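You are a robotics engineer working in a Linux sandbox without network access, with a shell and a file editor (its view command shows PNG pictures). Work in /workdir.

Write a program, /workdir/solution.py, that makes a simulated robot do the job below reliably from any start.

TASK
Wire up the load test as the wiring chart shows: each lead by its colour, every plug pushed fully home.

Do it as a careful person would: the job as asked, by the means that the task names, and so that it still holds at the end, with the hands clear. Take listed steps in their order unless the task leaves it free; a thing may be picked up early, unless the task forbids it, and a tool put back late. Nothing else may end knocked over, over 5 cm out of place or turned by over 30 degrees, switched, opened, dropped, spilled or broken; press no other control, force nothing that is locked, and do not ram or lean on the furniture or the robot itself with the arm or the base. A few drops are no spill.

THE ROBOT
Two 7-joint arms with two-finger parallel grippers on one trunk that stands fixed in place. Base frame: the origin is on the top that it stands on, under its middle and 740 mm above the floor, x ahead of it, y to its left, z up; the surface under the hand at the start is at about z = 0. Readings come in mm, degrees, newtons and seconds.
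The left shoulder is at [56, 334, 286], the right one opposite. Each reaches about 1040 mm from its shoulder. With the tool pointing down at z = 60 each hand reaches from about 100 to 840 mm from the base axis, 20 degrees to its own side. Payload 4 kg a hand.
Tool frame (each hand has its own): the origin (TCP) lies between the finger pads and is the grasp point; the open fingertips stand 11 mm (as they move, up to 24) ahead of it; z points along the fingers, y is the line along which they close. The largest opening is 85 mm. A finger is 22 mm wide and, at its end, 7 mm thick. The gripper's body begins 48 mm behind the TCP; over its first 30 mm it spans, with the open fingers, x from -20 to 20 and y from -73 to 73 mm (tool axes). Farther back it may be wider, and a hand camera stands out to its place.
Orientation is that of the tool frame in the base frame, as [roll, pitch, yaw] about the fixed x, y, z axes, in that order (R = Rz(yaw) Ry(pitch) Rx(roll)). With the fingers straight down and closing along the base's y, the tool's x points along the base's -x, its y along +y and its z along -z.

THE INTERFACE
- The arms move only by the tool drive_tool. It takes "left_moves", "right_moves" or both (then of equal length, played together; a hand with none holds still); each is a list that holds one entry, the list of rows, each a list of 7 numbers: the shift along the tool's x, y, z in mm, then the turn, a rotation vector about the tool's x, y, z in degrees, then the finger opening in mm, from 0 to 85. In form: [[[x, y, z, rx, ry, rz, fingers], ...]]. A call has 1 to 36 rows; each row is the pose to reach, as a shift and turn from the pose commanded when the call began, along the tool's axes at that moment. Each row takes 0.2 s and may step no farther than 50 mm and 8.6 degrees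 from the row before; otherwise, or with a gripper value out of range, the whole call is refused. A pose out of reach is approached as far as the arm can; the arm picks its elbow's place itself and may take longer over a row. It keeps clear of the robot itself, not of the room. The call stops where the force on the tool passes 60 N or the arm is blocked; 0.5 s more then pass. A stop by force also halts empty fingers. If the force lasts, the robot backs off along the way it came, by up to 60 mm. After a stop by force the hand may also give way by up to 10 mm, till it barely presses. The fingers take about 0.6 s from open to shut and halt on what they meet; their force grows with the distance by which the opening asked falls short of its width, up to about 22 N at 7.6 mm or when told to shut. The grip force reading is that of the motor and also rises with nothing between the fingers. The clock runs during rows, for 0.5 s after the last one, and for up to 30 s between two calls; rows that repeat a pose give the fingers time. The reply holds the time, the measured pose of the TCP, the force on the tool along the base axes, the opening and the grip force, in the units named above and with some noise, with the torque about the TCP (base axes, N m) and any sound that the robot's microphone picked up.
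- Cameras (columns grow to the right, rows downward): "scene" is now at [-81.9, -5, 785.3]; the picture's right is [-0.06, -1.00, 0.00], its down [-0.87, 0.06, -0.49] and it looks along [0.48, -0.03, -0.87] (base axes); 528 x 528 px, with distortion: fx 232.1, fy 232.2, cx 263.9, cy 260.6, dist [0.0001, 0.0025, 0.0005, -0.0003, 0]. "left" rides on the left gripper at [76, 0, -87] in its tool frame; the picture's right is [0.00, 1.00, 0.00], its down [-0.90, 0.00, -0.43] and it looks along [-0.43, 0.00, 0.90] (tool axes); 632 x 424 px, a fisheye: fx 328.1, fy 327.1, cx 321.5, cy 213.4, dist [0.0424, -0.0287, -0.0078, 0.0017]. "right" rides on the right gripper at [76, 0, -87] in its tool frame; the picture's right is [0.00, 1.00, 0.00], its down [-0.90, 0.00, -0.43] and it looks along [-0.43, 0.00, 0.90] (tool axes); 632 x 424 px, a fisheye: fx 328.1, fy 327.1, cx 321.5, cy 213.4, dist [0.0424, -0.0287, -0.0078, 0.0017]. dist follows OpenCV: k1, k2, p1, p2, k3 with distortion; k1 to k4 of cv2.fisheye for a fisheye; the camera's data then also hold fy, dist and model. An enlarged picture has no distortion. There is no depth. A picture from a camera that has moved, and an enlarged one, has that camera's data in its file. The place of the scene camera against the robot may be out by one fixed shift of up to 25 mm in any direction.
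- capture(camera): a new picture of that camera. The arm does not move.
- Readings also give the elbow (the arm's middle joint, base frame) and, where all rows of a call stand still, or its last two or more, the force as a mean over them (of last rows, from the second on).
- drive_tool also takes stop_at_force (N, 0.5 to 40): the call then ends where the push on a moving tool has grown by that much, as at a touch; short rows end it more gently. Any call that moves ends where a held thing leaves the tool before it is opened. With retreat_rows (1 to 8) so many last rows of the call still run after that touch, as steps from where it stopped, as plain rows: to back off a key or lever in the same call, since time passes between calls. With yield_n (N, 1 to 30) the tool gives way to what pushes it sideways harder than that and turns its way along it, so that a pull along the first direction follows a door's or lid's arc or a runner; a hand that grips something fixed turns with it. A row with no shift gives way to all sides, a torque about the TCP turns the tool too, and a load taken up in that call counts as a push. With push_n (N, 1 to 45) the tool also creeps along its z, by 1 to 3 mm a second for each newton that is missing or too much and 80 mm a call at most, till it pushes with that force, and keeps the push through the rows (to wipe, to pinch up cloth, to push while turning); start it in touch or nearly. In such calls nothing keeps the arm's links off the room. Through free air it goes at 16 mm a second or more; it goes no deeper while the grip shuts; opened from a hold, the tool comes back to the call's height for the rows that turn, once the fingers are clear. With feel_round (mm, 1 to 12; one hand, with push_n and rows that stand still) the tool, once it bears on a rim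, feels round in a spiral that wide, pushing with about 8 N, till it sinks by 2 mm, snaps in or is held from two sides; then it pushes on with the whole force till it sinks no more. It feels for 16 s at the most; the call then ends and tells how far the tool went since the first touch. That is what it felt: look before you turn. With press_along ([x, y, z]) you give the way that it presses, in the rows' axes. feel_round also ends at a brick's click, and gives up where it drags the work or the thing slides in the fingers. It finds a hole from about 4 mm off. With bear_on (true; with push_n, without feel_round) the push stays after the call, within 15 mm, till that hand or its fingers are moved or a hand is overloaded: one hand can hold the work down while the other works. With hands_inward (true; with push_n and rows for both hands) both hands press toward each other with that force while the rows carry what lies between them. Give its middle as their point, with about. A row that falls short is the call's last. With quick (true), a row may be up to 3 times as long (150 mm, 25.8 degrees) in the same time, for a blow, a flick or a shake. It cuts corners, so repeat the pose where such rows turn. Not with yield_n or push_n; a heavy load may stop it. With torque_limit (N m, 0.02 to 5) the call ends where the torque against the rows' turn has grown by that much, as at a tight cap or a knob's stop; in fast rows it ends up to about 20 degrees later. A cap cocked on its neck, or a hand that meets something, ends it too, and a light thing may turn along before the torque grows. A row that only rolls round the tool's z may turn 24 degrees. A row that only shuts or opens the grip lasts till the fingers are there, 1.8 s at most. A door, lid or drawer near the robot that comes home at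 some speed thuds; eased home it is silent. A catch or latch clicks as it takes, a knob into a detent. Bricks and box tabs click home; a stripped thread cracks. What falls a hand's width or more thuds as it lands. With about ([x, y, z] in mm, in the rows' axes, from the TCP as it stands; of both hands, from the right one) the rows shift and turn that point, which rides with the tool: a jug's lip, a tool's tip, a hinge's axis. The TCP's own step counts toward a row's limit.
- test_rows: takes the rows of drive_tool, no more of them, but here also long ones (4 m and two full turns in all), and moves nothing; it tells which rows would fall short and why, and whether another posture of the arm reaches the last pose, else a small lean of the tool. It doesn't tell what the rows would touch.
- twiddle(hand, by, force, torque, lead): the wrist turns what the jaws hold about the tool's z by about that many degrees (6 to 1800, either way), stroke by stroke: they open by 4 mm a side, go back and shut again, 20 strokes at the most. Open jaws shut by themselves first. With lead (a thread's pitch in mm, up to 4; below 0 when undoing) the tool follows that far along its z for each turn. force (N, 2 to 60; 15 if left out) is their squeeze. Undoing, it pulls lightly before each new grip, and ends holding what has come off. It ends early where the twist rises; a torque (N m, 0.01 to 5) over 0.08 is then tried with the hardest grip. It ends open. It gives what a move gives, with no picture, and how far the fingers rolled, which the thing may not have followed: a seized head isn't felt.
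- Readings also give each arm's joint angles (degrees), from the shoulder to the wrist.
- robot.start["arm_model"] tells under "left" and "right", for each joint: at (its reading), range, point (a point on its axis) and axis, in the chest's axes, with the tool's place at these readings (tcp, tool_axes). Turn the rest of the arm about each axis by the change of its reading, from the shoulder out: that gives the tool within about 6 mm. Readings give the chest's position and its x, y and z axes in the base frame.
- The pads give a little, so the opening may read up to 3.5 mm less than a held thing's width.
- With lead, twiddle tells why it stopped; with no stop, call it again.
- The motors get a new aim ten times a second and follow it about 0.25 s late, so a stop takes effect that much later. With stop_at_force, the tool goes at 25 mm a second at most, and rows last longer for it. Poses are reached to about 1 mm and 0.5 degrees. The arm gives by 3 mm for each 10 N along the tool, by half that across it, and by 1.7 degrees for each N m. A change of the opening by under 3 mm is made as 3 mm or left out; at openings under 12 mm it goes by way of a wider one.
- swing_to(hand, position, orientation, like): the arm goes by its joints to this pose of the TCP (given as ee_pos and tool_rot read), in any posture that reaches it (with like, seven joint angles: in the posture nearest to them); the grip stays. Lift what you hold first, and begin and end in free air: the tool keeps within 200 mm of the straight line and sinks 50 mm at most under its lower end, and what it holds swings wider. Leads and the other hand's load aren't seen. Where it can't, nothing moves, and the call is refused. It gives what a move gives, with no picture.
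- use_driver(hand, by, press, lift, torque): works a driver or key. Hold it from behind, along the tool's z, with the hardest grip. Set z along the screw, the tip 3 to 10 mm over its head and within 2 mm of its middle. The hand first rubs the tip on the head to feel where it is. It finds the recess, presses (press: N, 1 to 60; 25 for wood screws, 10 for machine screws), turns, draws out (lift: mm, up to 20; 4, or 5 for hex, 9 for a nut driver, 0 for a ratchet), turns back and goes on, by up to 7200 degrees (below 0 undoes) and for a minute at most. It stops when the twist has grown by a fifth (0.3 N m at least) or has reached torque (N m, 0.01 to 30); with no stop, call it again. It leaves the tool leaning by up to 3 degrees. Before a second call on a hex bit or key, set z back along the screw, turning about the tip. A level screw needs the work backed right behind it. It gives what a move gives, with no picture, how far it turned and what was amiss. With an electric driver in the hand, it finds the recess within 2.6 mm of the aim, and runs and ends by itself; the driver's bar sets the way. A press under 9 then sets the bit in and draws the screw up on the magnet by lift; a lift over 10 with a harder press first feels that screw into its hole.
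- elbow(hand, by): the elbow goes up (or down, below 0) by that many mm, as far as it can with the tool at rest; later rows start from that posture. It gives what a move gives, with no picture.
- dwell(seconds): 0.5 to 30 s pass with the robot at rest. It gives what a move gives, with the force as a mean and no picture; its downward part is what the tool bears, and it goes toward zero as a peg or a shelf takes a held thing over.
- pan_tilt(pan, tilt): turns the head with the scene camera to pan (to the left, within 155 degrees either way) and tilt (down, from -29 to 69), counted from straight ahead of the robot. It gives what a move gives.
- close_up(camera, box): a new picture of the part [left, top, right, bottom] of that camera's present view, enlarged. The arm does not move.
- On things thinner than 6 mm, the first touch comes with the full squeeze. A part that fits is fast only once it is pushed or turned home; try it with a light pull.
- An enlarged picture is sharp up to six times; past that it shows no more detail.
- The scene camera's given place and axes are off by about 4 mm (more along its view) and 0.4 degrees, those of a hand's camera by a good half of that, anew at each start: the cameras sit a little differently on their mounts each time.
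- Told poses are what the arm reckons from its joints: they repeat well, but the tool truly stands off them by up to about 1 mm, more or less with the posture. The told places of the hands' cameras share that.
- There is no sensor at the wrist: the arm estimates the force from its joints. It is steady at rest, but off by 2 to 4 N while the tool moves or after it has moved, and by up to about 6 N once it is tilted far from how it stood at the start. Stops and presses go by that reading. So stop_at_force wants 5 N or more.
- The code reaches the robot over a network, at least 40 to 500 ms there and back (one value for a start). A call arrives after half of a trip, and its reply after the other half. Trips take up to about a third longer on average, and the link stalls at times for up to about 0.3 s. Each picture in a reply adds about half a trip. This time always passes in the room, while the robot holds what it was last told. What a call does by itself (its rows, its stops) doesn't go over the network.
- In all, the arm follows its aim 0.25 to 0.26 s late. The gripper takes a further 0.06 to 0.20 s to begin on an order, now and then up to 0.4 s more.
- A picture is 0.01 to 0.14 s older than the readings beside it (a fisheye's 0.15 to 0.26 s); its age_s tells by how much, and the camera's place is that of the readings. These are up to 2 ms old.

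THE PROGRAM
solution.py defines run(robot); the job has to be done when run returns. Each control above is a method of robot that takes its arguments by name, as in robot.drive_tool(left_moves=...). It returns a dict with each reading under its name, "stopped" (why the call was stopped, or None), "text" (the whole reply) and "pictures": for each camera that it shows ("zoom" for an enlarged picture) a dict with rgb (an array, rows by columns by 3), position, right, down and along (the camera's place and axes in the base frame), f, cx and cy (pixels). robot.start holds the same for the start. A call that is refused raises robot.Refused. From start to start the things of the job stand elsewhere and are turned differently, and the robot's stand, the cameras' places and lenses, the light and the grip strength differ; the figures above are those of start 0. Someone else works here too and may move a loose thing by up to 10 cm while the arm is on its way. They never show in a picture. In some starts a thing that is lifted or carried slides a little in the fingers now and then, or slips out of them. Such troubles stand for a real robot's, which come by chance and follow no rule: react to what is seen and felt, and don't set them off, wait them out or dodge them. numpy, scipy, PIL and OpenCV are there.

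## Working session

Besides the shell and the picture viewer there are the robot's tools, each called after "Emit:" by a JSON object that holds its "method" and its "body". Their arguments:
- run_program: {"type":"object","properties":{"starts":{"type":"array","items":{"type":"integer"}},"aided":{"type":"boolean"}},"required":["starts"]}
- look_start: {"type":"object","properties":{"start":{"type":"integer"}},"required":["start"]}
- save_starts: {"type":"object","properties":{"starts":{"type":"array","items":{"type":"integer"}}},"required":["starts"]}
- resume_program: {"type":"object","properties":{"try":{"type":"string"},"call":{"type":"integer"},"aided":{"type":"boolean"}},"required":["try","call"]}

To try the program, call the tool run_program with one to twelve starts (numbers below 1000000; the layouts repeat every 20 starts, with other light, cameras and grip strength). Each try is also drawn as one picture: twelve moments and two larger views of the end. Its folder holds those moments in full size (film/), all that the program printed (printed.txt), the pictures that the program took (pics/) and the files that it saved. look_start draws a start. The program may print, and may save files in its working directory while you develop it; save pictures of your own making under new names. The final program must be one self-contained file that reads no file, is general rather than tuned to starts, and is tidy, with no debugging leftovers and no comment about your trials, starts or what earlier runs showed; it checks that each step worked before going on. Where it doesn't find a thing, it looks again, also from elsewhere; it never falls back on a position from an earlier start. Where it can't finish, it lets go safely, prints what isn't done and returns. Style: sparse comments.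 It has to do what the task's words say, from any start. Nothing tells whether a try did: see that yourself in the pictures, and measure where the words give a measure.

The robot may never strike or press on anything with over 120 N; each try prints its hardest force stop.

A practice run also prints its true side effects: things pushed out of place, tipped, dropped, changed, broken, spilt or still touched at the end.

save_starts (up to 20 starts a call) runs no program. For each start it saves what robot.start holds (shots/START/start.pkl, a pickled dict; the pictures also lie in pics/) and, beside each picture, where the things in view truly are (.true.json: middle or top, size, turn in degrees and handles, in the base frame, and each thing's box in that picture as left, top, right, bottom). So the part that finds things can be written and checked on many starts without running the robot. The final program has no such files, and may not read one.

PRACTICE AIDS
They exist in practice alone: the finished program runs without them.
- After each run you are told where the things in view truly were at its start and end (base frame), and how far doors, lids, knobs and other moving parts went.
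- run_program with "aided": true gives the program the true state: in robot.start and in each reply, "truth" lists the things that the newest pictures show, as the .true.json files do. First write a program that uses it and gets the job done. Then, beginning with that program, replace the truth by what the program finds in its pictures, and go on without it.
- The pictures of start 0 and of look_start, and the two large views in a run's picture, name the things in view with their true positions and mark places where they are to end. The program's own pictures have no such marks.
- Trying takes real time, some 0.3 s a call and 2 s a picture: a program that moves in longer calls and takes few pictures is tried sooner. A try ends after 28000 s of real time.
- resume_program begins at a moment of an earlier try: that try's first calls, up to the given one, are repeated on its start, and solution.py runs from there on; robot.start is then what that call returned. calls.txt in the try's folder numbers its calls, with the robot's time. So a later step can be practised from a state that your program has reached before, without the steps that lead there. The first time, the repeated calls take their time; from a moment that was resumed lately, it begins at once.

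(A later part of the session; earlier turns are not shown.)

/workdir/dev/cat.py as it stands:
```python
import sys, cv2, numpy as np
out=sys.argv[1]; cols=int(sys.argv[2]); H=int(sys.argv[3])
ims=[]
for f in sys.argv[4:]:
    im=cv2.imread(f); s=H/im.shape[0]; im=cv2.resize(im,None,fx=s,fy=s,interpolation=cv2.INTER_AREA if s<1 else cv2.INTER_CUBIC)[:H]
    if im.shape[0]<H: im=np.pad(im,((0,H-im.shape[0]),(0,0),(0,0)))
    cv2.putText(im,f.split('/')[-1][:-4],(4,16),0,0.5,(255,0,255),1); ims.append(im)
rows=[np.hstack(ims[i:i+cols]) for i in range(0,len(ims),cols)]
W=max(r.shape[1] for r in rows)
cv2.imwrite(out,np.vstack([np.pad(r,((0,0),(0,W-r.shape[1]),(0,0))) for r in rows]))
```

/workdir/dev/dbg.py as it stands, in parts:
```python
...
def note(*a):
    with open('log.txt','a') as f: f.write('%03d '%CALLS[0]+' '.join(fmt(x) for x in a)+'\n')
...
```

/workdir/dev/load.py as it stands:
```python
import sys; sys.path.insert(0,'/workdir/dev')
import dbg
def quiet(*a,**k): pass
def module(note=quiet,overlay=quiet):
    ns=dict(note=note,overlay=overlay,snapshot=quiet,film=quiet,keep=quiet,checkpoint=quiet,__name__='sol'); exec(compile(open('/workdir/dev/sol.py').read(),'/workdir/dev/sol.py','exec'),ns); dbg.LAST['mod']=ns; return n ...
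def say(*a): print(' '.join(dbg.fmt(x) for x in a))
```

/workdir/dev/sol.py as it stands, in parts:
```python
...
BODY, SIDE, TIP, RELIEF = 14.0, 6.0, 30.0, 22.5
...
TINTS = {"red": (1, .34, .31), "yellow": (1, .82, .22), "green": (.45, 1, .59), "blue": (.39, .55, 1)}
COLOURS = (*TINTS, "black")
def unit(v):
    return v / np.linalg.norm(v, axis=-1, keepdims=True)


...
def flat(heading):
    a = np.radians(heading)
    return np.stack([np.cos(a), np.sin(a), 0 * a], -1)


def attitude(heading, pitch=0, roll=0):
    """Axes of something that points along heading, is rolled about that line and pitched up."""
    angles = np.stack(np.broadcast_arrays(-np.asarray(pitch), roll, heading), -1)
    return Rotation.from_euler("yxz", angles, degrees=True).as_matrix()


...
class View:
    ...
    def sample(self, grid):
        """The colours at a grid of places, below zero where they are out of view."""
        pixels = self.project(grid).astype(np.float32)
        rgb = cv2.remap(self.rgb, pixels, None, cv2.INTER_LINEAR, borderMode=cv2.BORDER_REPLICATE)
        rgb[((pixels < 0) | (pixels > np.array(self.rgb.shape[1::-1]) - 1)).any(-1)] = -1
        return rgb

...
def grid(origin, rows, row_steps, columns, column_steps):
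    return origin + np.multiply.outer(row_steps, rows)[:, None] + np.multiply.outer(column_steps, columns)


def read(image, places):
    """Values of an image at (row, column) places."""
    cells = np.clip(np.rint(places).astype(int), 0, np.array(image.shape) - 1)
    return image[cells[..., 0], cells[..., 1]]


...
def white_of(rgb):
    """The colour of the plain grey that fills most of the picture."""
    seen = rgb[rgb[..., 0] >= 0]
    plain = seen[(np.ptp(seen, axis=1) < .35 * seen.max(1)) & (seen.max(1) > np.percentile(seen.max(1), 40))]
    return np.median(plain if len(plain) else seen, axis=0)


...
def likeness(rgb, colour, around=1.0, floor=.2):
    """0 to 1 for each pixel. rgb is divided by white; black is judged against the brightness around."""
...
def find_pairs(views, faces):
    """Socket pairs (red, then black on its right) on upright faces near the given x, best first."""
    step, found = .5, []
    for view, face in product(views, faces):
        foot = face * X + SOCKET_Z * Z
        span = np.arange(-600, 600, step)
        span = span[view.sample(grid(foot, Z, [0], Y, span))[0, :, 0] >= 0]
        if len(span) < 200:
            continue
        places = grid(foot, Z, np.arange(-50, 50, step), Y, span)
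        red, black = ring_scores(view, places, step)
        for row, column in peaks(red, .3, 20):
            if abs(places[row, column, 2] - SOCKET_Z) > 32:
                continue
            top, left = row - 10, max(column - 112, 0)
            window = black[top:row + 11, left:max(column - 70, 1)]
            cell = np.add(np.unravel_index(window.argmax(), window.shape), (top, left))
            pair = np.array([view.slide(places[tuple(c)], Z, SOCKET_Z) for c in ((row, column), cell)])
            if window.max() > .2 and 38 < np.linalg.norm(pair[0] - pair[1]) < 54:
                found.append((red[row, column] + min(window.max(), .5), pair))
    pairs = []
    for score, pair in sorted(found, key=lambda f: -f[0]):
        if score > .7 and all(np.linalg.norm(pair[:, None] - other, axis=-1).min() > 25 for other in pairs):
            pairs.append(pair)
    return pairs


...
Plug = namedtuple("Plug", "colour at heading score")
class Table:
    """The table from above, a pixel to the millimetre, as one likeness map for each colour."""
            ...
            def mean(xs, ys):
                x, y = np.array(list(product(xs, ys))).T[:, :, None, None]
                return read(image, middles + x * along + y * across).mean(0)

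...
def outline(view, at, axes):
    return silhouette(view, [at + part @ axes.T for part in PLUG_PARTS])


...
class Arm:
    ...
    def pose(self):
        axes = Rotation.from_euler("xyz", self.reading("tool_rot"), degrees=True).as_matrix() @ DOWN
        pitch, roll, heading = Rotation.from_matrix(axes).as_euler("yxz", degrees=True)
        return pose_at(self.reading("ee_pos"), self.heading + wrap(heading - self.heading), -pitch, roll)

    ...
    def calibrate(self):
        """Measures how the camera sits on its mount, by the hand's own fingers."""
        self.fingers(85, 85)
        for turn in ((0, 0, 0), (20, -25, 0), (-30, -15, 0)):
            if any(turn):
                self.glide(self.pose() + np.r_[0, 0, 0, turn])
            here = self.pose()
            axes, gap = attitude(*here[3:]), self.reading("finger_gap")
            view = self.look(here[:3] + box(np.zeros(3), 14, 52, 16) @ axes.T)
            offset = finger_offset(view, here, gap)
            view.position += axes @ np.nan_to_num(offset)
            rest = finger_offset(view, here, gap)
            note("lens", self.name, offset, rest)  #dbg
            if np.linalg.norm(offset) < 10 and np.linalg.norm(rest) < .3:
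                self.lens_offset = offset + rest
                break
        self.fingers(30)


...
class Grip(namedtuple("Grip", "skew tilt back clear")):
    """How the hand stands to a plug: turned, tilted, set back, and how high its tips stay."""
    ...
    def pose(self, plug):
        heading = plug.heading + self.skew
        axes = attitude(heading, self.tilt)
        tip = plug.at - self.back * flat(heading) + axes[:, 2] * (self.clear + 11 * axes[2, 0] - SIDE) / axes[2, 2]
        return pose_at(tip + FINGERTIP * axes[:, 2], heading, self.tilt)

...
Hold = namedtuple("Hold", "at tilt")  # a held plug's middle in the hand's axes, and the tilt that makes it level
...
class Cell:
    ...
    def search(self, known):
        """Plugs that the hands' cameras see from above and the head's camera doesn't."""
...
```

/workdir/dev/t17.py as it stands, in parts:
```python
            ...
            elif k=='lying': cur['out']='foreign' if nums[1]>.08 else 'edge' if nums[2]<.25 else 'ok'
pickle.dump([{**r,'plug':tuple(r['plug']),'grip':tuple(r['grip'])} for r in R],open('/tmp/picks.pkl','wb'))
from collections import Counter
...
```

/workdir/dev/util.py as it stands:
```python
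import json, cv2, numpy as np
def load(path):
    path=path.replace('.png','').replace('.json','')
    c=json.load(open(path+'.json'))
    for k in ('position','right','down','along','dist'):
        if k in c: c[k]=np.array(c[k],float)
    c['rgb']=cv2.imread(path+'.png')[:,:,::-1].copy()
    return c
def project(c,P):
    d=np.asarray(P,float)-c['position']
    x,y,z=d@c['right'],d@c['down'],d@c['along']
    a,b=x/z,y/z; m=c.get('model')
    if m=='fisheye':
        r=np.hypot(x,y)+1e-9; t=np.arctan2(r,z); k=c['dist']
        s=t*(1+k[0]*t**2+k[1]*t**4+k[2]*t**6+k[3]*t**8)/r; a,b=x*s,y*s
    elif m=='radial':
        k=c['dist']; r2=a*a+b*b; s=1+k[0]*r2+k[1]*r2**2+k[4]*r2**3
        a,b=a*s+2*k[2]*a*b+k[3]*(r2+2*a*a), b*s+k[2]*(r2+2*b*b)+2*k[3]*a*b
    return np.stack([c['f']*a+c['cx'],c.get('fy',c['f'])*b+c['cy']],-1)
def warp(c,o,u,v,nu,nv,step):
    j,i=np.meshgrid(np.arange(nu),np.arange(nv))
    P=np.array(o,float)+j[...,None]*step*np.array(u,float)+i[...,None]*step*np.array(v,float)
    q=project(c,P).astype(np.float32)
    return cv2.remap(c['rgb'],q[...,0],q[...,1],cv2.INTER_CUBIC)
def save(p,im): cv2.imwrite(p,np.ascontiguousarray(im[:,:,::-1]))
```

```bash
cd /workdir; sed -i 's/np.linalg.norm(rest) < .3/np.linalg.norm(rest) < .4/' dev/sol.py; cat > dev/t16.py <<'E'
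import sys; sys.path.insert(0,'/workdir/dev')
from load import *
import util,glob,numpy as np,cv2,json,time,re,dbg
ns=module(); globals().update({k:v for k,v in ns.items() if k[0]!='_'})
for run in sorted(glob.glob(sys.argv[1])):
    fs=sorted(glob.glob(run+'/pics/*.png'),key=lambda f:int(f.split('/')[-1].split('_')[0])); i=[k for k,f in enumerate(fs) if 'scene' in f]
    if len(i)<2: continue
    j=i[1]
    vs=[View(util.load(f)) for f in fs[j+1:j+3]]; eye=vs[0].position
    P=find_pairs(vs,np.arange(240,460,25.)); n=len(P); P=P[:5]
    S=np.vstack(sorted(P,key=lambda p:-p[0,1])); seen={}
    for f,group in zip(fs[j+3:j+5],(S[:6],S[4:])):
        for pair in find_pairs([View(util.load(f))],group.mean(0)[0]+np.arange(-72,61,12.)):
            gaps=np.linalg.norm(S[::2]-pair[0],axis=1)
            if gaps.min()<50: seen.setdefault(gaps.argmin(),pair)
    if len(seen)<5 or len(P)<5: print(run,n,sorted(seen)); continue
    rays=unit(S-eye); across=np.eye(3)-rays[:,:,None]*rays[:,None]; T=np.vstack([seen[k] for k in range(5)])
    e=np.linalg.lstsq(np.vstack(across),(across@T[...,None]).ravel(),rcond=None)[0]
    print(run[5:],n,'res %.1f'%np.linalg.norm(across@(T-e)[...,None],axis=1).max(),'head',np.int32(np.linalg.norm(S[::2]-S[1::2],axis=1).round()),'hand',np.int32(np.linalg.norm(T[::2]-T[1::2],axis=1).round()))
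E
time python dev/t16.py 'runs/01[579]*'
```

```text
015_start60 5 res 2.3 head [48 43 43 48 48] hand [48 42 42 48 48]
015_start61 5 res 2.1 head [49 43 43 49 49] hand [48 42 42 48 48]
015_start62 5 res 1.3 head [49 43 43 49 49] hand [48 42 42 47 48]
015_start66 5 res 3.4 head [49 43 42 48 49] hand [48 43 42 47 47]
015_start67 5 res 1.0 head [49 42 43 49 48] hand [48 42 42 47 47]
015_start68 5 res 3.4 head [48 42 42 48 48] hand [48 43 42 48 48]
017_start82 5 res 2.7 head [49 43 43 49 50] hand [48 42 42 47 48]
017_start83 5 res 3.7 head [49 43 43 49 49] hand [49 43 43 48 48]
017_start84 5 res 0.7 head [49 43 43 49 50] hand [48 42 42 48 48]
017_start85 5 res 3.2 head [51 44 43 50 49] hand [48 42 42 49 49]
runs/017_start89 5 [np.int64(0), np.int64(1), np.int64(2)]
017_start90 5 res 2.3 head [49 43 43 49 49] hand [48 42 42 48 48]
017_start91 5 res 1.5 head [50 43 43 50 49] hand [48 42 42 48 48]
017_start92 5 res 2.0 head [49 43 43 49 49] hand [48 42 42 48 49]
017_start93 5 res 2.0 head [49 43 43 47 49] hand [48 42 42 48 48]
017_start94 5 res 2.5 head [49 43 42 49 49] hand [48 42 43 48 49]
017_start95 5 res 1.3 head [48 43 43 49 49] hand [48 41 42 48 48]
017_start96 5 res 1.7 head [49 43 43 49 49] hand [48 42 42 47 48]
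runs/019_start100 5 [np.int64(0), np.int64(1), np.int64(2), np.int64(3)]
019_start101 5 res 1.9 head [50 43 43 50 50] hand [48 43 42 48 48]
019_start104 5 res 1.2 head [48 43 43 49 49] hand [48 42 42 48 49]
019_start105 5 res 1.8 head [49 43 43 49 49] hand [49 42 42 47 48]
019_start106 5 res 1.0 head [49 43 43 50 49] hand [48 42 42 48 49]
019_start107 5 res 3.1 head [49 43 42 49 49] hand [48 42 42 49 49]
019_start108 5 res 2.4 head [49 43 43 49 49] hand [48 42 41 49 49]
runs/019_start109 5 [np.int64(0), np.int64(1), np.int64(2), np.int64(3)]
019_start114 5 res 2.1 head [49 43 43 49 49] hand [48 42 42 48 49]
019_start117 5 res 2.3 head [49 43 43 49 50] hand [48 42 41 47 47]
019_start118 5 res 3.9 head [50 43 43 49 49] hand [48 42 42 48 49]
019_start119 5 res 2.0 head [49 43 43 50 49] hand [48 42 42 48 48]
real	6m23.759s
user	6m18.813s
sys	0m6.960s
```

```bash
cd /workdir; cat > /tmp/t.py <<'E'
import sys; sys.path.insert(0,'/workdir/dev')
from load import *
import util,glob,numpy as np,cv2,json,time,re,dbg
src=open('dev/sol.py').read().replace("            if window.max() > .2 and","            note(face,pair[0,:2],np.linalg.norm(pair[0]-pair[1]),red[row,column],window.max()) if pair[0,1]<-180 else 0\n            if window.max() > .2 and")
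ns=dict(note=say); exec(src,ns); globals().update({k:v for k,v in ns.items() if k[0]!='_'})
F=[]
for run,x in (('runs/019_start100',368),('runs/019_start109',318)):
    fs=sorted(glob.glob(run+'/pics/*.png'),key=lambda f:int(f.split('/')[-1].split('_')[0])); j=[k for k,f in enumerate(fs) if 'scene' in f][1]
    print(fs[j+4]); F.append(fs[j+4]); print(np.round(find_pairs([View(util.load(fs[j+4]))],x+np.arange(-72,61,12.)))[:,0])
import os; os.system('python dev/cat.py dev/v.png 2 500 '+' '.join(F))
E
python /tmp/t.py
```

```text
runs/019_start100/pics/025_zoom.png
356.0 [366.4 -207.1] 47.7 0.52 0.12
368.0 [366.4 -207.2] 47.8 0.63 0.13
[[366. -49.  36.]
 [366.  78.  36.]]
runs/019_start109/pics/026_zoom.png
294.0 [296.5 -267.8] 47.0 0.32 0.10
306.0 [296.7 -267.6] 46.3 0.38 0.09
[[ 316. -103.   36.]
 [ 316.   24.   36.]]
```

View /workdir/dev/v.png

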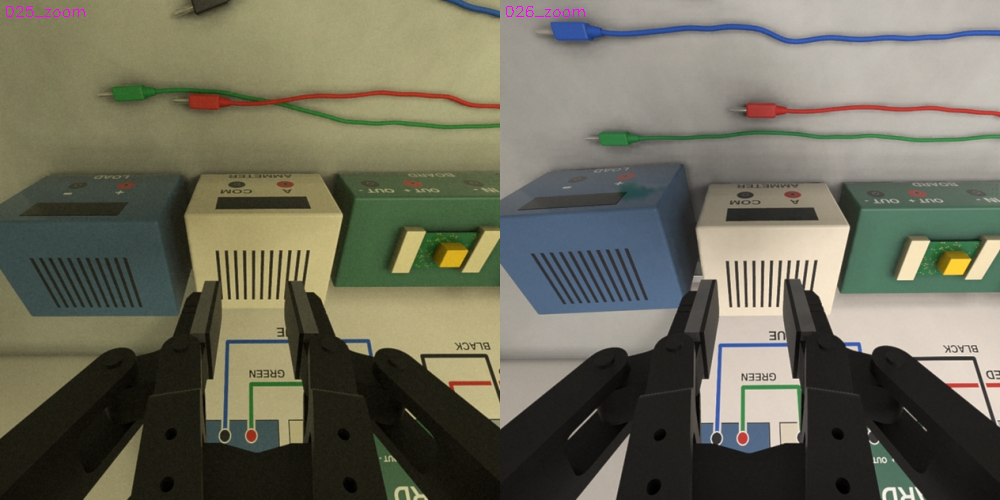

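```bash
cd /workdir; sed -i 's/if window.max() > .2 and 38/if window.max() > .05 and 38/' dev/sol.py; (python dev/t16.py 'runs/019_start10[049]'; python dev/t16.py 'runs/019_start117') & python dev/t17.py; python dev/t18.py; wait
```

```text
342 Counter({(0.5, 'ok'): 258, (4.2, 'ok'): 56, (0.5, 'blocked'): 7, (0.5, 'g16'): 5, (0.5, 'foreign'): 4, (4.2, 'blocked'): 3, (0.5, 'edge'): 3, (4.2, 'foreign'): 2, (0.5, 'g17'): 1, (4.2, 'g2'): 1, (4.2, 'g0'): 1, (4.2, 'g16'): 1})
[((0.5, 'chan', 'blocked'), 5), ((0.5, 'chan', 'edge'), 1), ((0.5, 'chan', 'foreign'), 3), ((0.5, 'chan', 'g16'), 2), ((0.5, 'chan', 'g17'), 1), ((0.5, 'chan', 'ok'), 109), ((0.5, 'free', 'edge'), 1), ((0.5, 'free', 'foreign'), 1), ((0.5, 'free', 'g16'), 3), ((0.5, 'free', 'ok'), 140), ((0.5, 'under', 'blocked'), 2), ((0.5, 'under', 'edge'), 1), ((0.5, 'under', 'ok'), 9), ((4.2, 'chan', 'blocked'), 3), ((4.2, 'chan', 'foreign'), 2), ((4.2, 'chan', 'g0'), 1), ((4.2, 'chan', 'g16'), 1), ((4.2, 'chan', 'g2'), 1), ((4.2, 'chan', 'ok'), 43), ((4.2, 'free', 'ok'), 2), ((4.2, 'under', 'ok'), 11)]
019_start100 5 res 2.8 head [49 43 43 49 49] hand [48 42 42 48 48]
019_start104 5 res 1.2 head [48 43 43 49 49] hand [48 42 42 48 49]
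runs/019_start109 5 [np.int64(0), np.int64(1), np.int64(2), np.int64(3)]
019_start117 5 res 2.3 head [49 43 43 49 50] hand [48 42 41 47 47]
```

```bash
cd /workdir; cat > dev/t20.py <<'E'
import sys; sys.path.insert(0,'/workdir/dev')
from load import *
import util,numpy as np,cv2,pickle
ns=module(); globals().update({k:v for k,v in ns.items() if k[0]!='_'})
R=pickle.load(open('/tmp/picks.pkl','rb')); out=[]
for r in R:
    plug=Plug(*r['plug']); grip=Grip(*r['grip']); v=View(util.load(r['pic']),r['shift'])
    t=Table([v],plug.at[:2]-55,plug.at[:2]+55)
    top=v.sample(grid(plug.at+SIDE*Z,flat(plug.heading),np.arange(-13,13.1,.5),flat(plug.heading+90),np.arange(-4,4.1,.5)))/t.white
    own=likeness(top,plug.colour,1.3,.1)
    f=np.max([likeness(top,c) for c in TINTS if c!=plug.colour],0).mean()
    k=likeness(top,'black').mean() if plug.colour!='black' else 0
    r['f'],r['k']=f,k
    if f>.015 or k>.03 or r['out']!='ok':
        im=np.uint8(np.clip(v.sample(grid(plug.at,flat(plug.heading+grip.skew),np.arange(-40,40,.5),flat(plug.heading+grip.skew-90),np.arange(-35,35,.5))),0,255))[::-1].copy()
        for s in(-1,1): cv2.rectangle(im,(int(70+s*grip.opening),int(80+2*grip.back-22)),(int(70+s*(grip.opening+14)),int(80+2*grip.back+22)),(255,255,255),1)
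        cv2.putText(im,'%s %s %.2f %.2f'%(r['out'][:4],'hi' if grip.clear>3 else 'lo',f,k),(2,12),0,.4,(255,0,255),1); cv2.putText(im,'%s:%d'%(r['run'].split('start')[1],r['n']),(2,155),0,.4,(255,0,255),1); out.append((r['out'],im))
out=[o[1] for o in sorted(out,key=lambda o:o[0])]; print(len(out)); out+=[out[0]*0]*(-len(out)%10)
cv2.imwrite('dev/v.png',np.vstack([np.hstack(out[i:i+10]) for i in range(0,len(out),10)])[:,:,::-1])
E
python dev/t20.py; python dev/brief.py runs/019_start101 | cut -c1-150
```

```text
29
== 019_start101

026 SWEEP left red [340 -96 26 0 30 0] 255
037 l blu(332,-282,-60) [30 24 2.5 0.5]>5H ly5 t4 24+
061 l blu(162,-122,-36) [10 11 2.5 0.5]>9 t3 24:2 28+ loa(0.99 0 -4 0)
084 l gre(309,192,60) [-10 17 2.5 0.5]>7H t3 24+ loa(0.99 0 -4 0)
108 l gre(158,-156,12) [0 11 2.5 0.5]>8 ly6 t2 24+
130 r bla(262,311,84) [-20 24 2.5 0.5]>1H ly3/0.00/0.22 FAILED
144 r red(268,-140,-84) [0 11 2.5 4.2]>0H slide90 t8 24:4 28+
169 r red(182,94,-48) [0 11 2.5 0.5]>2 t5 24+
192 r bla(245,-112,-84) [0 17 2.5 0.5]>1H slide90 ly3/0.17/0.94 FAILED
206 r yel(182,-197,-90) [0 17 2.5 4.2]>4H g0.00 FAILED
218 l yel(149,223,96) [0 24 2.5 0.5]>4H t6 24+
242 r yel(158,-99,-48) [-20 11 2.5 0.5]>6 ly3 t4 24+
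265 HAUL right black [247 -71 24 -90 0 0] [137 120 38 0 0 0] g2.9
276 r bla(176,116,18) [0 11 2.5 0.5]>1H ly5 t6 24+
299 r bla(165,2,-72) [0 11 2.5 4.2]>3 t5 24+
real 1923.6
165 502 drive r [369.2 308.6 185.1] F[-0.20 -1.0 -0.50] g24.0 q[ 63  65 -28  21  34  92 107] el[237   9 460]  ['right hand out of reach, approached as
```

View /workdir/dev/v.png

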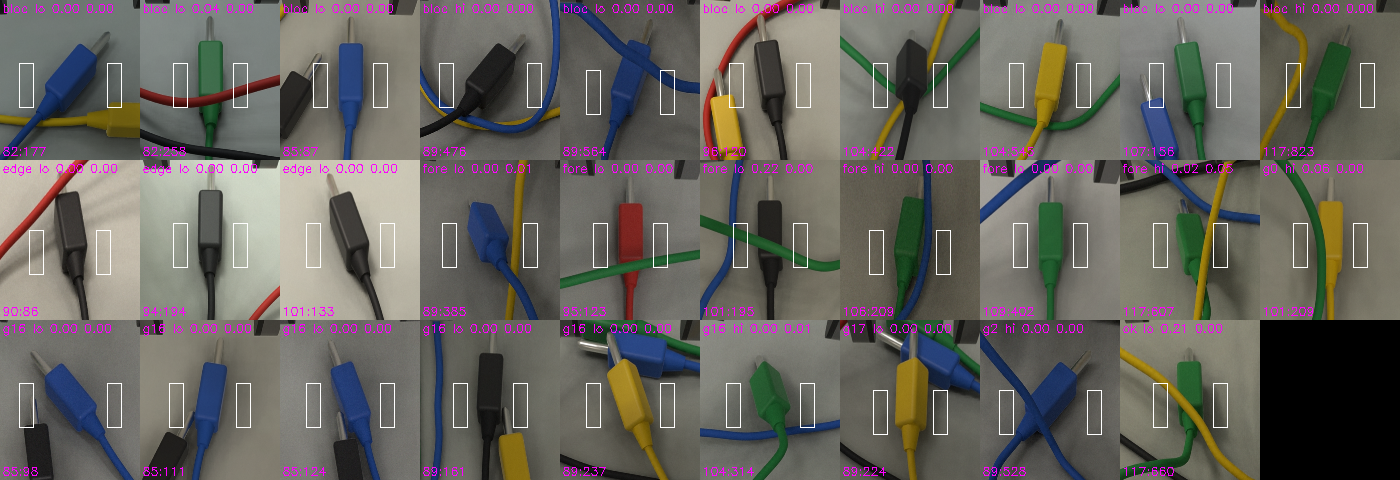

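```bash
cd /workdir; cat > /tmp/t.py <<'E'
import sys; sys.path.insert(0,'/workdir/dev')
from load import *
import util,numpy as np,cv2,pickle
ns=module(); globals().update({k:v for k,v in ns.items() if k[0]!='_'})
R=pickle.load(open('/tmp/picks.pkl','rb')); out=[]
for r in R:
    plug=Plug(*r['plug']); grip=Grip(*r['grip']); v=View(util.load(r['pic']),r['shift'])
    t=Table([v],plug.at[:2]-55,plug.at[:2]+55)
    px=v.rgb[outline(v,plug.at,attitude(plug.heading))>0]/t.white
    L={c:likeness(px,c,.5 if c=='black' else 1).mean() for c in COLOURS if c!=plug.colour}
    k=L.pop('black',0); f=max(L.values())
    if f>.01 or k>.02: print(r['run'].split('start')[1],r['n'],r['out'],plug.colour,'%.3f %.3f'%(f,k))
E
python /tmp/t.py
```

```text
82 258 blocked green 0.133 0.008
83 143 ok black 0.020 0.000
89 111 ok red 0.012 0.000
89 385 foreign blue 0.054 0.000
89 476 blocked black 0.011 0.000
90 64 ok red 0.018 0.000
93 181 ok black 0.026 0.000
95 123 foreign red 0.130 0.000
95 170 ok yellow 0.031 0.000
95 348 ok blue 0.035 0.001
101 195 foreign black 0.155 0.000
101 209 g0 yellow 0.183 0.000
104 99 ok red 0.030 0.000
104 314 g16 green 0.045 0.000
104 422 blocked black 0.035 0.000
104 731 ok green 0.018 0.000
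105 63 ok red 0.044 0.000
105 215 ok black 0.024 0.000
106 64 ok red 0.017 0.000
106 209 foreign green 0.045 0.002
114 258 ok yellow 0.002 0.040
117 607 foreign green 0.041 0.000
117 660 ok green 0.197 0.000
117 718 ok green 0.020 0.000
```

```bash
cd /workdir; cat > /tmp/t.py <<'E'
import re,glob,numpy as np
R=[]
for run in sorted(glob.glob('runs/01[79]*')):
    if run[-3:] in('104','117','107') or run[-2:]=='89': continue
    L=open(run+'/log.txt').read().split('\n')
    for i,l in enumerate(L):
        if ' PLAN' in l: mm=re.match(r'\d+ PLAN (\w+) \((\w+) \[(\S+) (\S+) \S+ (\S+) \S+ \(([^)]*)\)',l); h=float(mm[5])+float(mm[6].split()[0]); tilt=float(mm[6].split()[1]); at=np.array([float(mm[3]),float(mm[4])])
        if ' closely' in l and 'err' in L[i+1]:
            a=[float(x) for x in re.findall(r'-?\d+\.?\d*',l)[1:]]; b=[float(x) for x in re.findall(r'-?\d+\.?\d*',L[i+1])[1:]]
            d=np.array([np.cos(np.radians(h)),np.sin(np.radians(h))])
            # expected apparent shift per mm of height: hand minus head
            g=d*np.tan(np.radians(26+tilt))-(at-(-82,0))/785
            R.append((np.dot(a[:2],g)/(g@g),-b[2],np.hypot(*g),b[-1],run[-3:],l[:3]))
A=np.array([r[:4] for r in R])
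for lo,hi in((-9,1),(1,2.5),(2.5,4.5),(4.5,30)):
    m=(A[:,1]>lo)&(A[:,1]<=hi); print(lo,hi,m.sum(),np.round(np.percentile(A[m,0],[2,16,50,84,98]),1) if m.any() else '')
print([(round(r[0],1),r[1],round(r[2],2),r[3],r[4],r[5]) for r in R if r[1]>2.5])
print(np.percentile(A[:,2],[2,16,50,84]))
E
python /tmp/t.py | sed 's/np.float64//g'
```

```text
-9 1 195 [-16.6  -4.1  -0.7   1.6   6.6]
1 2.5 22 [-16.3  -1.9   0.5   3.    5. ]
2.5 4.5 22 [-0.7  1.2  4.   5.5  6.2]
4.5 30 9 [-1.   1.4  4.5  8.2  9.1]
[((4.0), 4.0, (0.79), 1.0, 't84', '127'), ((4.1), 4.0, (0.69), 1.0, 't84', '167'), ((1.8), 4.0, (0.35), 1.0, 't84', '240'), ((2.8), 5.0, (0.99), 22.0, 't84', '304'), ((-1.3), 5.0, (0.31), 10.0, 't84', '518'), ((3.0), 5.0, (0.58), 13.0, 't84', '620'), ((1.7), 3.0, (0.55), 17.0, 't84', '672'), ((1.3), 3.0, (0.49), 16.0, 't84', '690'), ((-1.3), 3.0, (0.29), 12.0, 't84', '723'), ((1.1), 3.0, (0.39), 9.0, 't84', '754'), ((4.6), 4.0, (0.54), 4.0, 't85', '219'), ((4.9), 4.0, (0.64), 8.0, 't90', '168'), ((4.1), 3.0, (0.56), 8.0, 't92', '172'), ((5.4), 4.0, (0.36), 4.0, 't92', '190'), ((0.9), 3.0, (0.33), 5.0, 't93', '360'), ((2.1), 3.0, (0.39), 5.0, 't93', '389'), ((2.1), 4.0, (0.46), 19.0, 't95', '170'), ((5.9), 3.0, (0.52), 1.0, 't95', '280'), ((0.1), 3.0, (0.76), 9.0, '105', '063'), ((9.2), 7.0, (0.85), 2.0, '105', '120'), ((8.4), 5.0, (0.37), 11.0, '109', '266'), ((5.8), 5.0, (0.33), 12.0, '109', '284'), ((7.6), 5.0, (0.33), 11.0, '109', '303'), ((5.4), 4.0, (0.54), 11.0, '109', '344'), ((6.5), 3.0, (0.36), 16.0, '109', '436'), ((4.5), 5.0, (0.74), 21.0, '109', '459'), ((5.8), 3.0, (0.46), 10.0, '114', '170'), ((1.7), 3.0, (0.65), 4.0, '118', '098'), ((0.8), 5.0, (0.43), 15.0, '118', '145'), ((5.6), 3.0, (0.41), 4.0, '119', '123'), ((5.0), 4.0, (0.6), 8.0, '119', '169')]
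[0.217066   0.35627207 0.58199169 0.79133748]
```

```bash
cd /workdir; python dev/cat.py dev/v.png 2 330 runs/019_start109/t245.jpg runs/019_start109/t263.jpg runs/019_start109/t366.jpg runs/019_start109/t388.jpg runs/019_start114/t255.jpg runs/019_start114/t271.jpg; grep "^25[2-9] \|^37[4-9] \|^38[0-3] " runs/019_start109/moves.txt | cut -c1-70
```

```text
252 722 drive l [83.0 -170.5 27.1] F[-1.0 1.8 2.1] g12.1 q[ 87  42  -4
254 726 drive l [78.5 -163.6 90.0] F[1.4 3.3 0.60] g12.1 q[ 86  34  -7
255 728 drive l [176.3 -259.0 112.5] F[-0.50 3.5 0.30] g12.1 q[ 82  46
256 730 drive l [186.1 -225.8 49.7] F[0.20 2.4 1.5] g12.1 q[ 84  47   
257 732 drive l [186.1 -226.1 30.0] F[0.00 3.2 3.2] g12.1 q[ 84  49   
258 733 drive l [186.0 -226.1 30.1] F[0.00 3.2 3.2] g24.0 q[ 84  49   
259 735 drive l [175.9 -222.6 200.0] F[1.1 1.7 2.3] g24.0 q[ 84  35   
375 976 drive l [201.0 -262.0 26.3] F[-1.1 1.8 1.5] g18.0 q[ 74  52  -
376 977 drive l [204.0 -265.8 26.1] F[0.60 2.5 0.90] g18.0 q[ 74  52  
377 978 drive l [205.0 -265.8 26.4] F[-0.10 3.5 2.6] g12.1 q[ 74  52  
378 980 drive l [205.0 -265.6 26.2] F[0.00 3.4 2.0] g12.1 q[ 74  52  -
380 986 drive l [209.1 -235.1 129.7] F[1.5 0.10 -3.1] g12.1 q[ 72  40 
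381 988 drive l [187.4 -220.9 52.4] F[0.90 1.7 2.9] g12.1 q[ 76  45  -
382 990 drive l [188.2 -221.7 28.8] F[-0.60 2.1 3.0] g12.1 q[ 77  48  
383 992 drive l [188.1 -221.7 28.9] F[-0.50 2.1 3.2] g24.0 q[ 77  48  [ WARN:0@0.041] global loadsave.cpp:275 findDecoder imread_('runs/019_start109/t388.jpg'): can't open/read file: check file path/integrity
Traceback (most recent call last):
  File "/workdir/dev/cat.py", line 5, in <module>
    im=cv2.imread(f); s=H/im.shape[0]; im=cv2.resize(im,None,fx=s,fy=s,interpolation=cv2.INTER_AREA if s<1 else cv2.INTER_CUBIC)[:H]
                          ^^^^^^^^
AttributeError: 'NoneType' object has no attribute 'shape'
```

```bash
cd /workdir; python dev/cat.py dev/v.png 2 330 runs/019_start109/t245.jpg runs/019_start109/t263.jpg runs/019_start109/t366.jpg runs/019_start109/t399.jpg runs/019_start114/t255.jpg runs/019_start114/t271.jpg
```

```text
(no output)
```

View /workdir/dev/v.png

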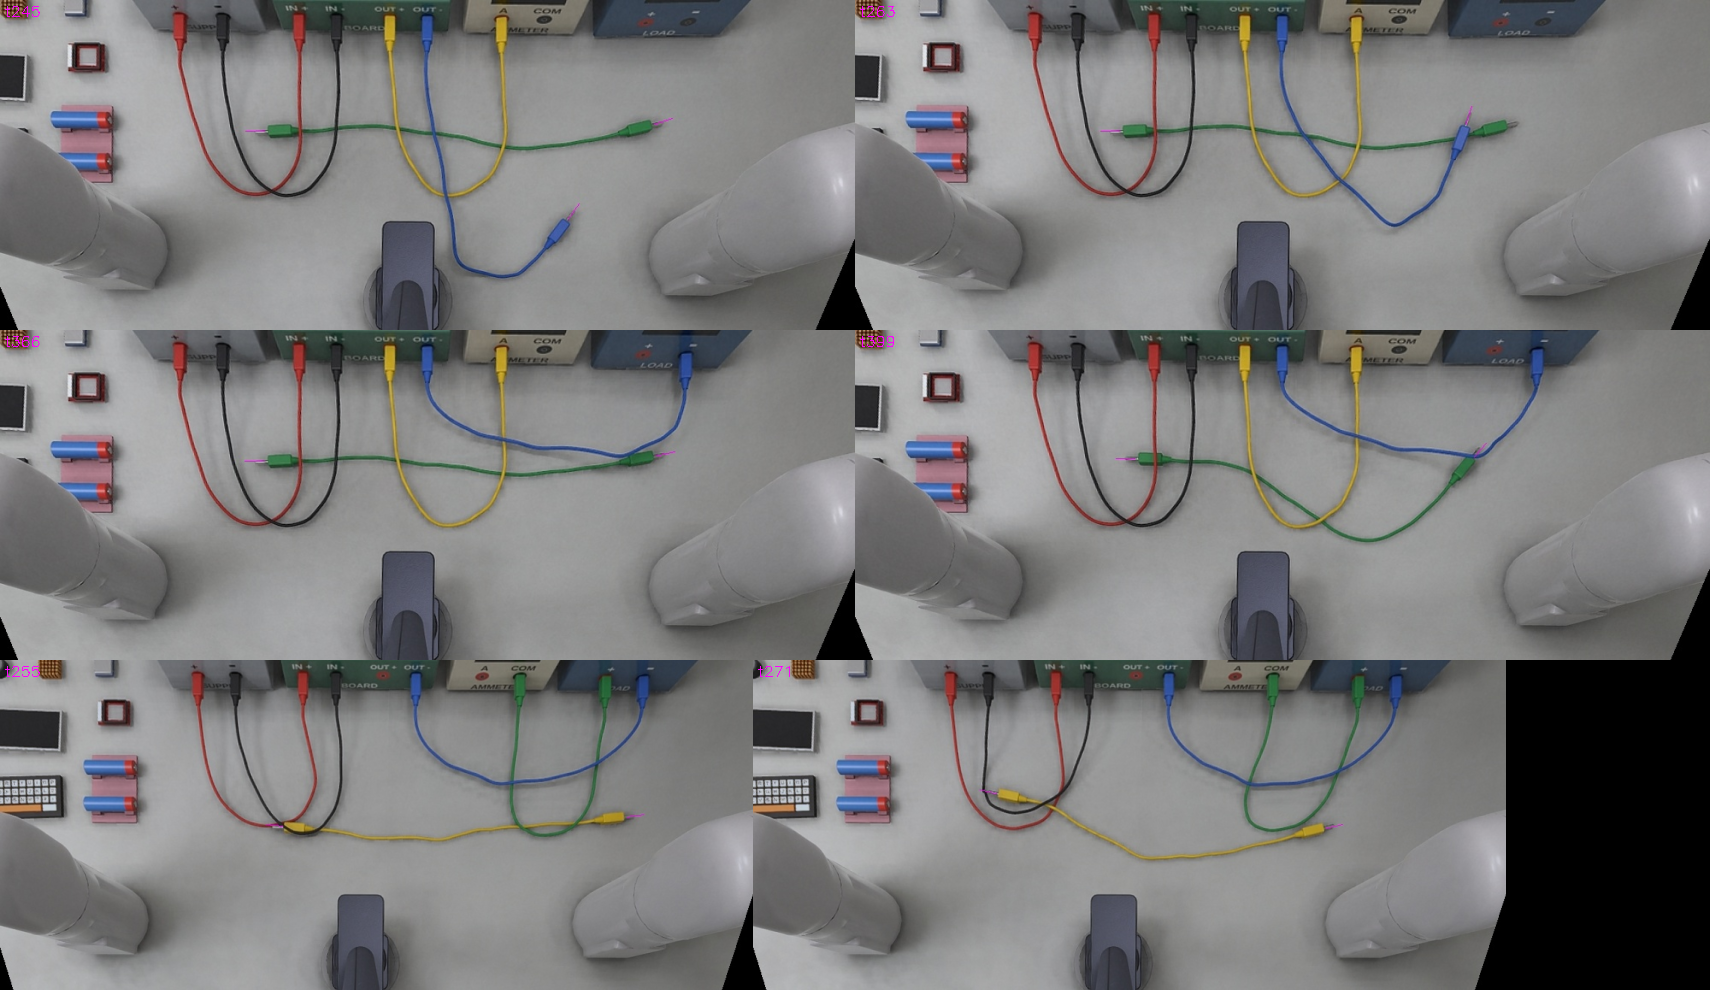

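```bash
cd /workdir; grep "^255 " runs/019_start109/moves.txt | cut -c50-400; python dev/cat.py dev/v.png 3 380 runs/019_start109/o36[6-9].jpg runs/019_start109/o37*.jpg runs/019_start114/o25[5-9].jpg runs/019_start114/o26*.jpg;  sed -n '/^366 PLAN/,/^388 /p' runs/019_start109/log.txt | grep -v err | head -12| cut -c1-120
```

```text
0.30] g12.1 q[ 82  46   0  72   7  57 114] el[107  26 573]  ['left hand out of reach, approached as far as the arm can: row 8 (row 8: the arm would meet the other arm; short by 20.0 mm and 5.0 degrees)']
366 PLAN left (green [205.0 -270.0 6.0] -78.0 0.99) (30 11 6 0.50) 8 0 [66.0 -96.6 0.00] slide 0 3.6
369 closely [2.5 -0.03 0.00] -1.6 0.93
373 gripped [-0.02 0.48 0.14 0.07 -0.10 -0.20] 12.1
374 lying 4.2 0.00 0.99
378 gripped [3.9 -3.1 0.04 0.07 -0.10 -0.20] 12.1
379 lying 3.0 0.00 0.98
380 hooked [209.1 -235.1 129.7 -43.8 11.8 -1.6] stopped in row 8 (left hand): the force on the tool changed by as much a
382 FAILED
388 unit board 1.00 0.00 (1 0)
```

View /workdir/dev/v.png

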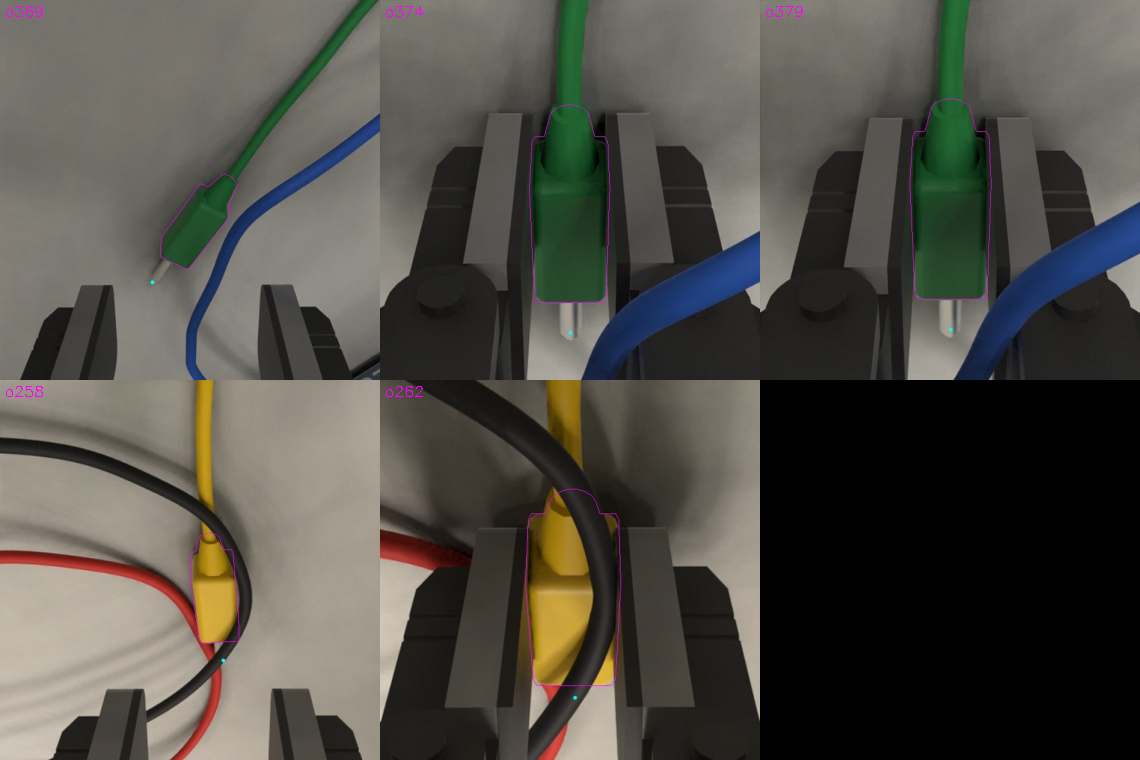

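```bash
cd /workdir; grep -H hooked runs/01[5-9]*/log.txt | cut -c6-110; cat > dev/t21.py <<'E'
import sys; sys.path.insert(0,'/workdir/dev')
from load import *
import util,glob,re,numpy as np,cv2,pickle
ns=module(); globals().update({k:v for k,v in ns.items() if k[0]!='_'})
out=[];N=0
for run in sorted(glob.glob('runs/01[79]*')):
    log=open(run+'/log.txt').read()
    for f in sorted(glob.glob(run+'/k*.pkl')):
        d=pickle.load(open(f,'rb'))
        if not d['lying']: continue
        N+=1; n=int(f[-7:-4]); v=View(d['picture']); v.position=d['position']; pose=d['pose']; hold=Hold(*d['hold']); colour=d['colour']
        rest=log[log.index('\n%03d lying'%n):]; rest=rest[:(re.search(r'\n\d+ plugs',rest) or re.search('real',rest)).start()]
        res='hook' if 'hooked' in rest else 'fail' if 'FAILED' in rest else 'ok'
        axes=attitude(*pose[3:]); white=white_of(v.rgb[:len(v.rgb)//3])
        slot=v.sample(grid(pose[:3]+axes@(-11,0,0),axes[:,2],np.arange(-14,18,.5),axes[:,1],np.arange(-5,5.1,.5)))/white
        fing=v.sample(grid(pose[:3]+axes@(-11,0,0),axes[:,2],np.arange(-22,18,.5),axes[:,1],np.r_[-12:-7:.5,7.5:12.1:.5]))/white
        a=max(likeness(slot,c).mean() for c in TINTS if c!=colour); b=max(likeness(fing,c).mean() for c in TINTS if c!=colour)
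        k=likeness(slot,'black',.5).mean() if colour!='black' else 0
        if a>.01 or b>.01 or k>.08 or res=='hook':
            im=cv2.resize(np.uint8(v.rgb),(150,150),interpolation=cv2.INTER_AREA)
            cv2.putText(im,'%s %.2f %.2f %.2f'%(res[:2],a,b,k),(2,12),0,.4,(255,0,255),1); cv2.putText(im,'%s:%d'%(run.split('start')[1],n),(2,145),0,.4,(255,255,0),1); out.append((res,im))
out=[o[1] for o in sorted(out,key=lambda o:o[0])]; print(N,len(out)); out+=[out[0]*0]*(-len(out)%10)
cv2.imwrite('dev/v.png',np.vstack([np.hstack(out[i:i+10]) for i in range(0,len(out),10)])[:,:,::-1])
E
python dev/t21.py
```

```text
017_start84/log.txt:262 hooked [251.4 -210.6 90.1 24.6 0.30 -0.30] stopped in row 6 (left hand): the forc
017_start84/log.txt:713 hooked [234.3 -247.5 90.3 36.6 0.70 0.00] stopped in row 6 (left hand): the force
017_start85/log.txt:150 hooked [228.6 -52.8 55.5 -48.0 0.00 1.2] stopped in row 7 (right hand): the force
017_start89/log.txt:150 hooked [201.4 193.8 202.4 42.6 15.3 4.8] stopped in row 11 (right hand): the forc
017_start89/log.txt:401 hooked [226.1 -25.3 96.6 0.40 -0.50 0.50] stopped in row 7 (left hand): the force
017_start89/log.txt:543 hooked [203.9 -139.1 91.2 14.4 0.30 0.70] stopped in row 8 (left hand): the force
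017_start89/log.txt:591 hooked [257.6 -54.0 73.7 -4.1 16.6 0.48] stopped in row 4 (left hand): the force 
017_start89/log.txt:604 hooked [230.8 -68.5 53.9 31.8 -0.30 0.70] stopped in row 5 (left hand): the force
017_start95/log.txt:225 hooked [146.3 195.8 97.6 248.7 -0.90 -0.20] stopped in row 6 (right hand): the fo
019_start104/log.txt:380 hooked [218.8 -150.7 122.2 91.0 -0.20 -0.90] stopped in row 12 (left hand): the 
019_start109/log.txt:255 hooked [176.3 -259.0 112.5 -20.5 7.4 0.10] None
019_start109/log.txt:334 hooked [141.5 -119.8 82.0 37.2 0.80 0.20] stopped in row 5 (left hand): the forc
019_start109/log.txt:380 hooked [209.1 -235.1 129.7 -43.8 11.8 -1.6] stopped in row 8 (left hand): the fo
019_start114/log.txt:263 hooked [206.4 130.3 164.0 72.7 24.4 -0.46] stopped in row 15 (left hand): the fo
019_start117/log.txt:899 hooked [261.3 92.0 513.3 0.08 25.8 19.1] stopped in row 28 (right hand): the for
019_start117/log.txt:918 hooked [147.6 -189.4 100.2 -34.1 0.80 0.10] stopped in row 6 (left hand): the fo
019_start119/log.txt:245 hooked [236.2 56.6 48.8 -80.9 -1.1 1.1] stopped in row 13 (right hand): the forc
349 68
```

View /workdir/dev/v.png

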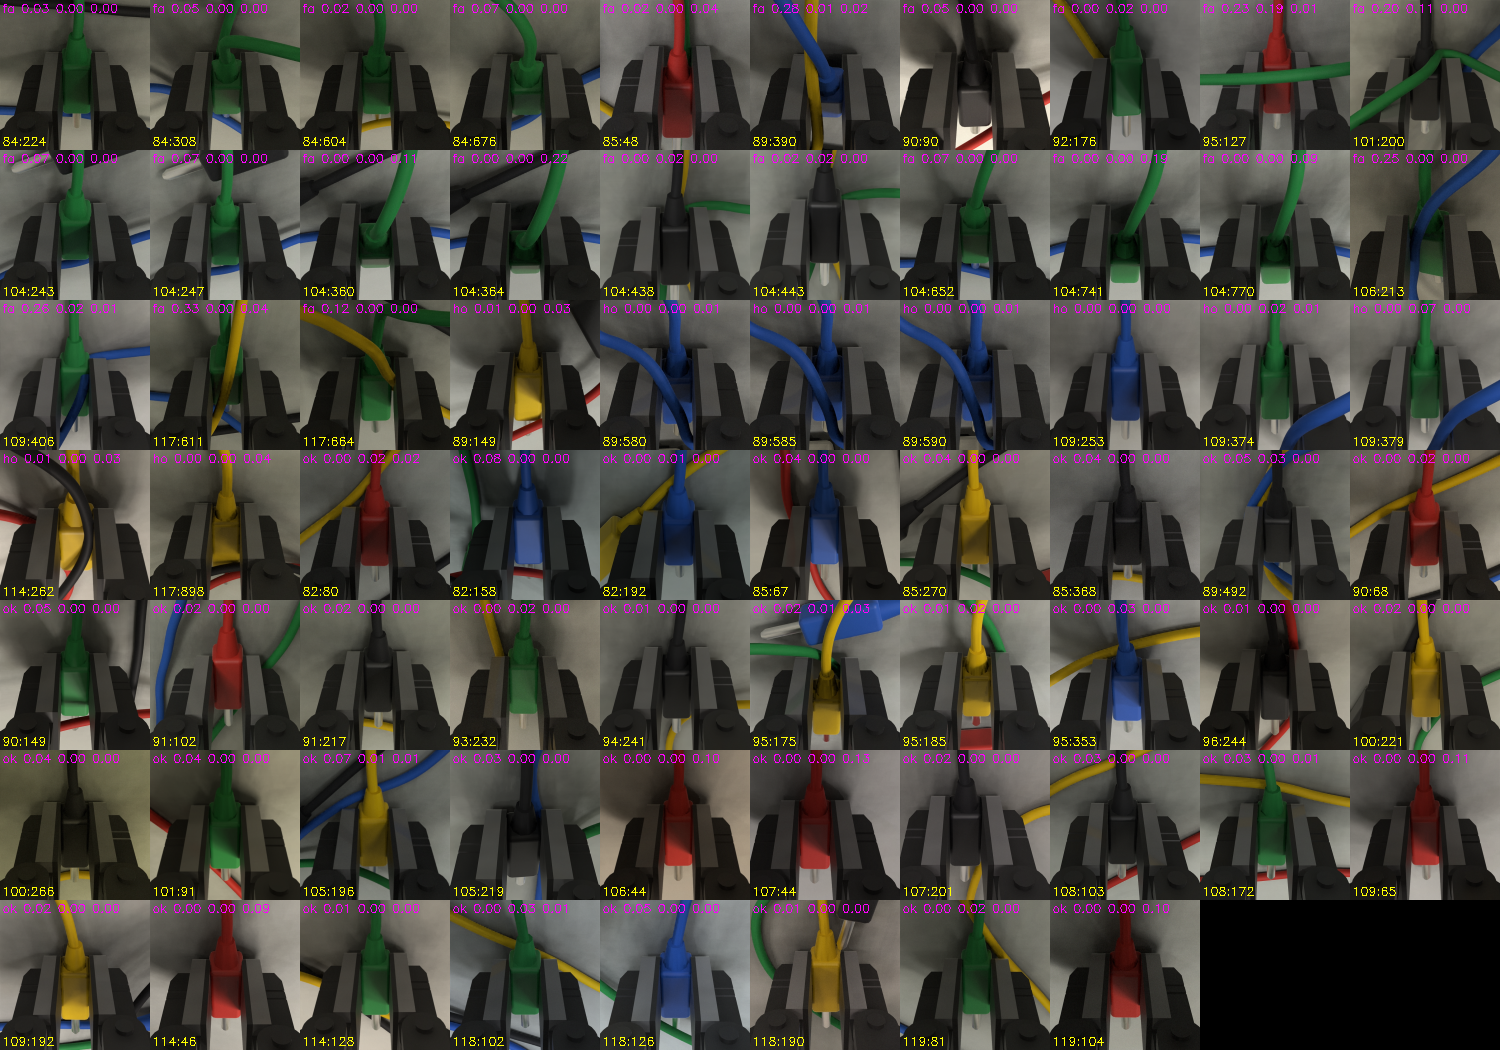

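```bash
cd /workdir; for a in 017_start85:14 017_start95:2 019_start109:32 019_start119:2; do grep " HAUL\|hooked\|pinched" runs/${a%:*}/log.txt | cut -c1-110 | grep -B2 hooked; done; ls runs/017_start85/t1[3-6]* runs/017_start95/t2[1-4]* runs/019_start109/t3[0-4]* runs/019_start119/t2[2-6]*
```

```text
144 HAUL right blue [204.0 52.0 24.0 -180.0 0.00 0.00] [228.8 -100.0 38.0 0.00 0.00 0.00]
148 pinched 25.1 1.9
150 hooked [228.6 -52.8 55.5 -48.0 0.00 1.2] stopped in row 7 (right hand): the force on the tool changed by a
220 HAUL right blue [141.0 226.0 24.0 260.0 0.00 0.00] [129.7 -20.0 38.0 180.0 0.00 0.00]
224 pinched 24.8 5.2
225 hooked [146.3 195.8 97.6 248.7 -0.90 -0.20] stopped in row 6 (right hand): the force on the tool changed b
207 HAUL left blue [185.0 55.0 24.0 90.0 0.00 0.00] [86.8 -130.0 38.0 0.00 0.00 0.00]
211 pinched 24.7 2.9
255 hooked [176.3 -259.0 112.5 -20.5 7.4 0.10] None
329 HAUL left blue [147.0 -108.0 24.0 50.0 0.00 0.00] [106.8 -170.0 38.0 0.00 0.00 0.00]
333 pinched 24.1 2.4
334 hooked [141.5 -119.8 82.0 37.2 0.80 0.20] stopped in row 5 (left hand): the force on the tool changed by a
380 hooked [209.1 -235.1 129.7 -43.8 11.8 -1.6] stopped in row 8 (left hand): the force on the tool changed by
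240 HAUL right black [231.0 80.0 24.0 -130.0 0.00 0.00] [229.3 0.00 38.0 0.00 0.00 0.00]
244 pinched 24.3 2.9
245 hooked [236.2 56.6 48.8 -80.9 -1.1 1.1] stopped in row 13 (right hand): the force on the tool changed by a
runs/017_start85/t134.jpg
runs/017_start85/t136.jpg
runs/017_start85/t138.jpg
runs/017_start85/t141.jpg
runs/017_start85/t143.jpg
runs/017_start85/t168.jpg
runs/017_start95/t211.jpg
runs/017_start95/t220.jpg
runs/017_start95/t232.jpg
runs/017_start95/t241.jpg
runs/019_start109/t300.jpg
runs/019_start109/t319.jpg
runs/019_start109/t321.jpg
runs/019_start109/t323.jpg
runs/019_start109/t326.jpg
runs/019_start109/t328.jpg
runs/019_start109/t341.jpg
runs/019_start119/t240.jpg
runs/019_start119/t252.jpg
runs/019_start119/t264.jpg
```

```bash
cd /workdir; python dev/cat.py dev/v.png 2 300 runs/017_start85/t134.jpg runs/017_start85/t168.jpg runs/017_start95/t220.jpg runs/017_start95/t232.jpg runs/019_start109/t319.jpg runs/019_start109/t341.jpg runs/019_start119/t240.jpg runs/019_start119/t252.jpg
```

```text
(no output)
```

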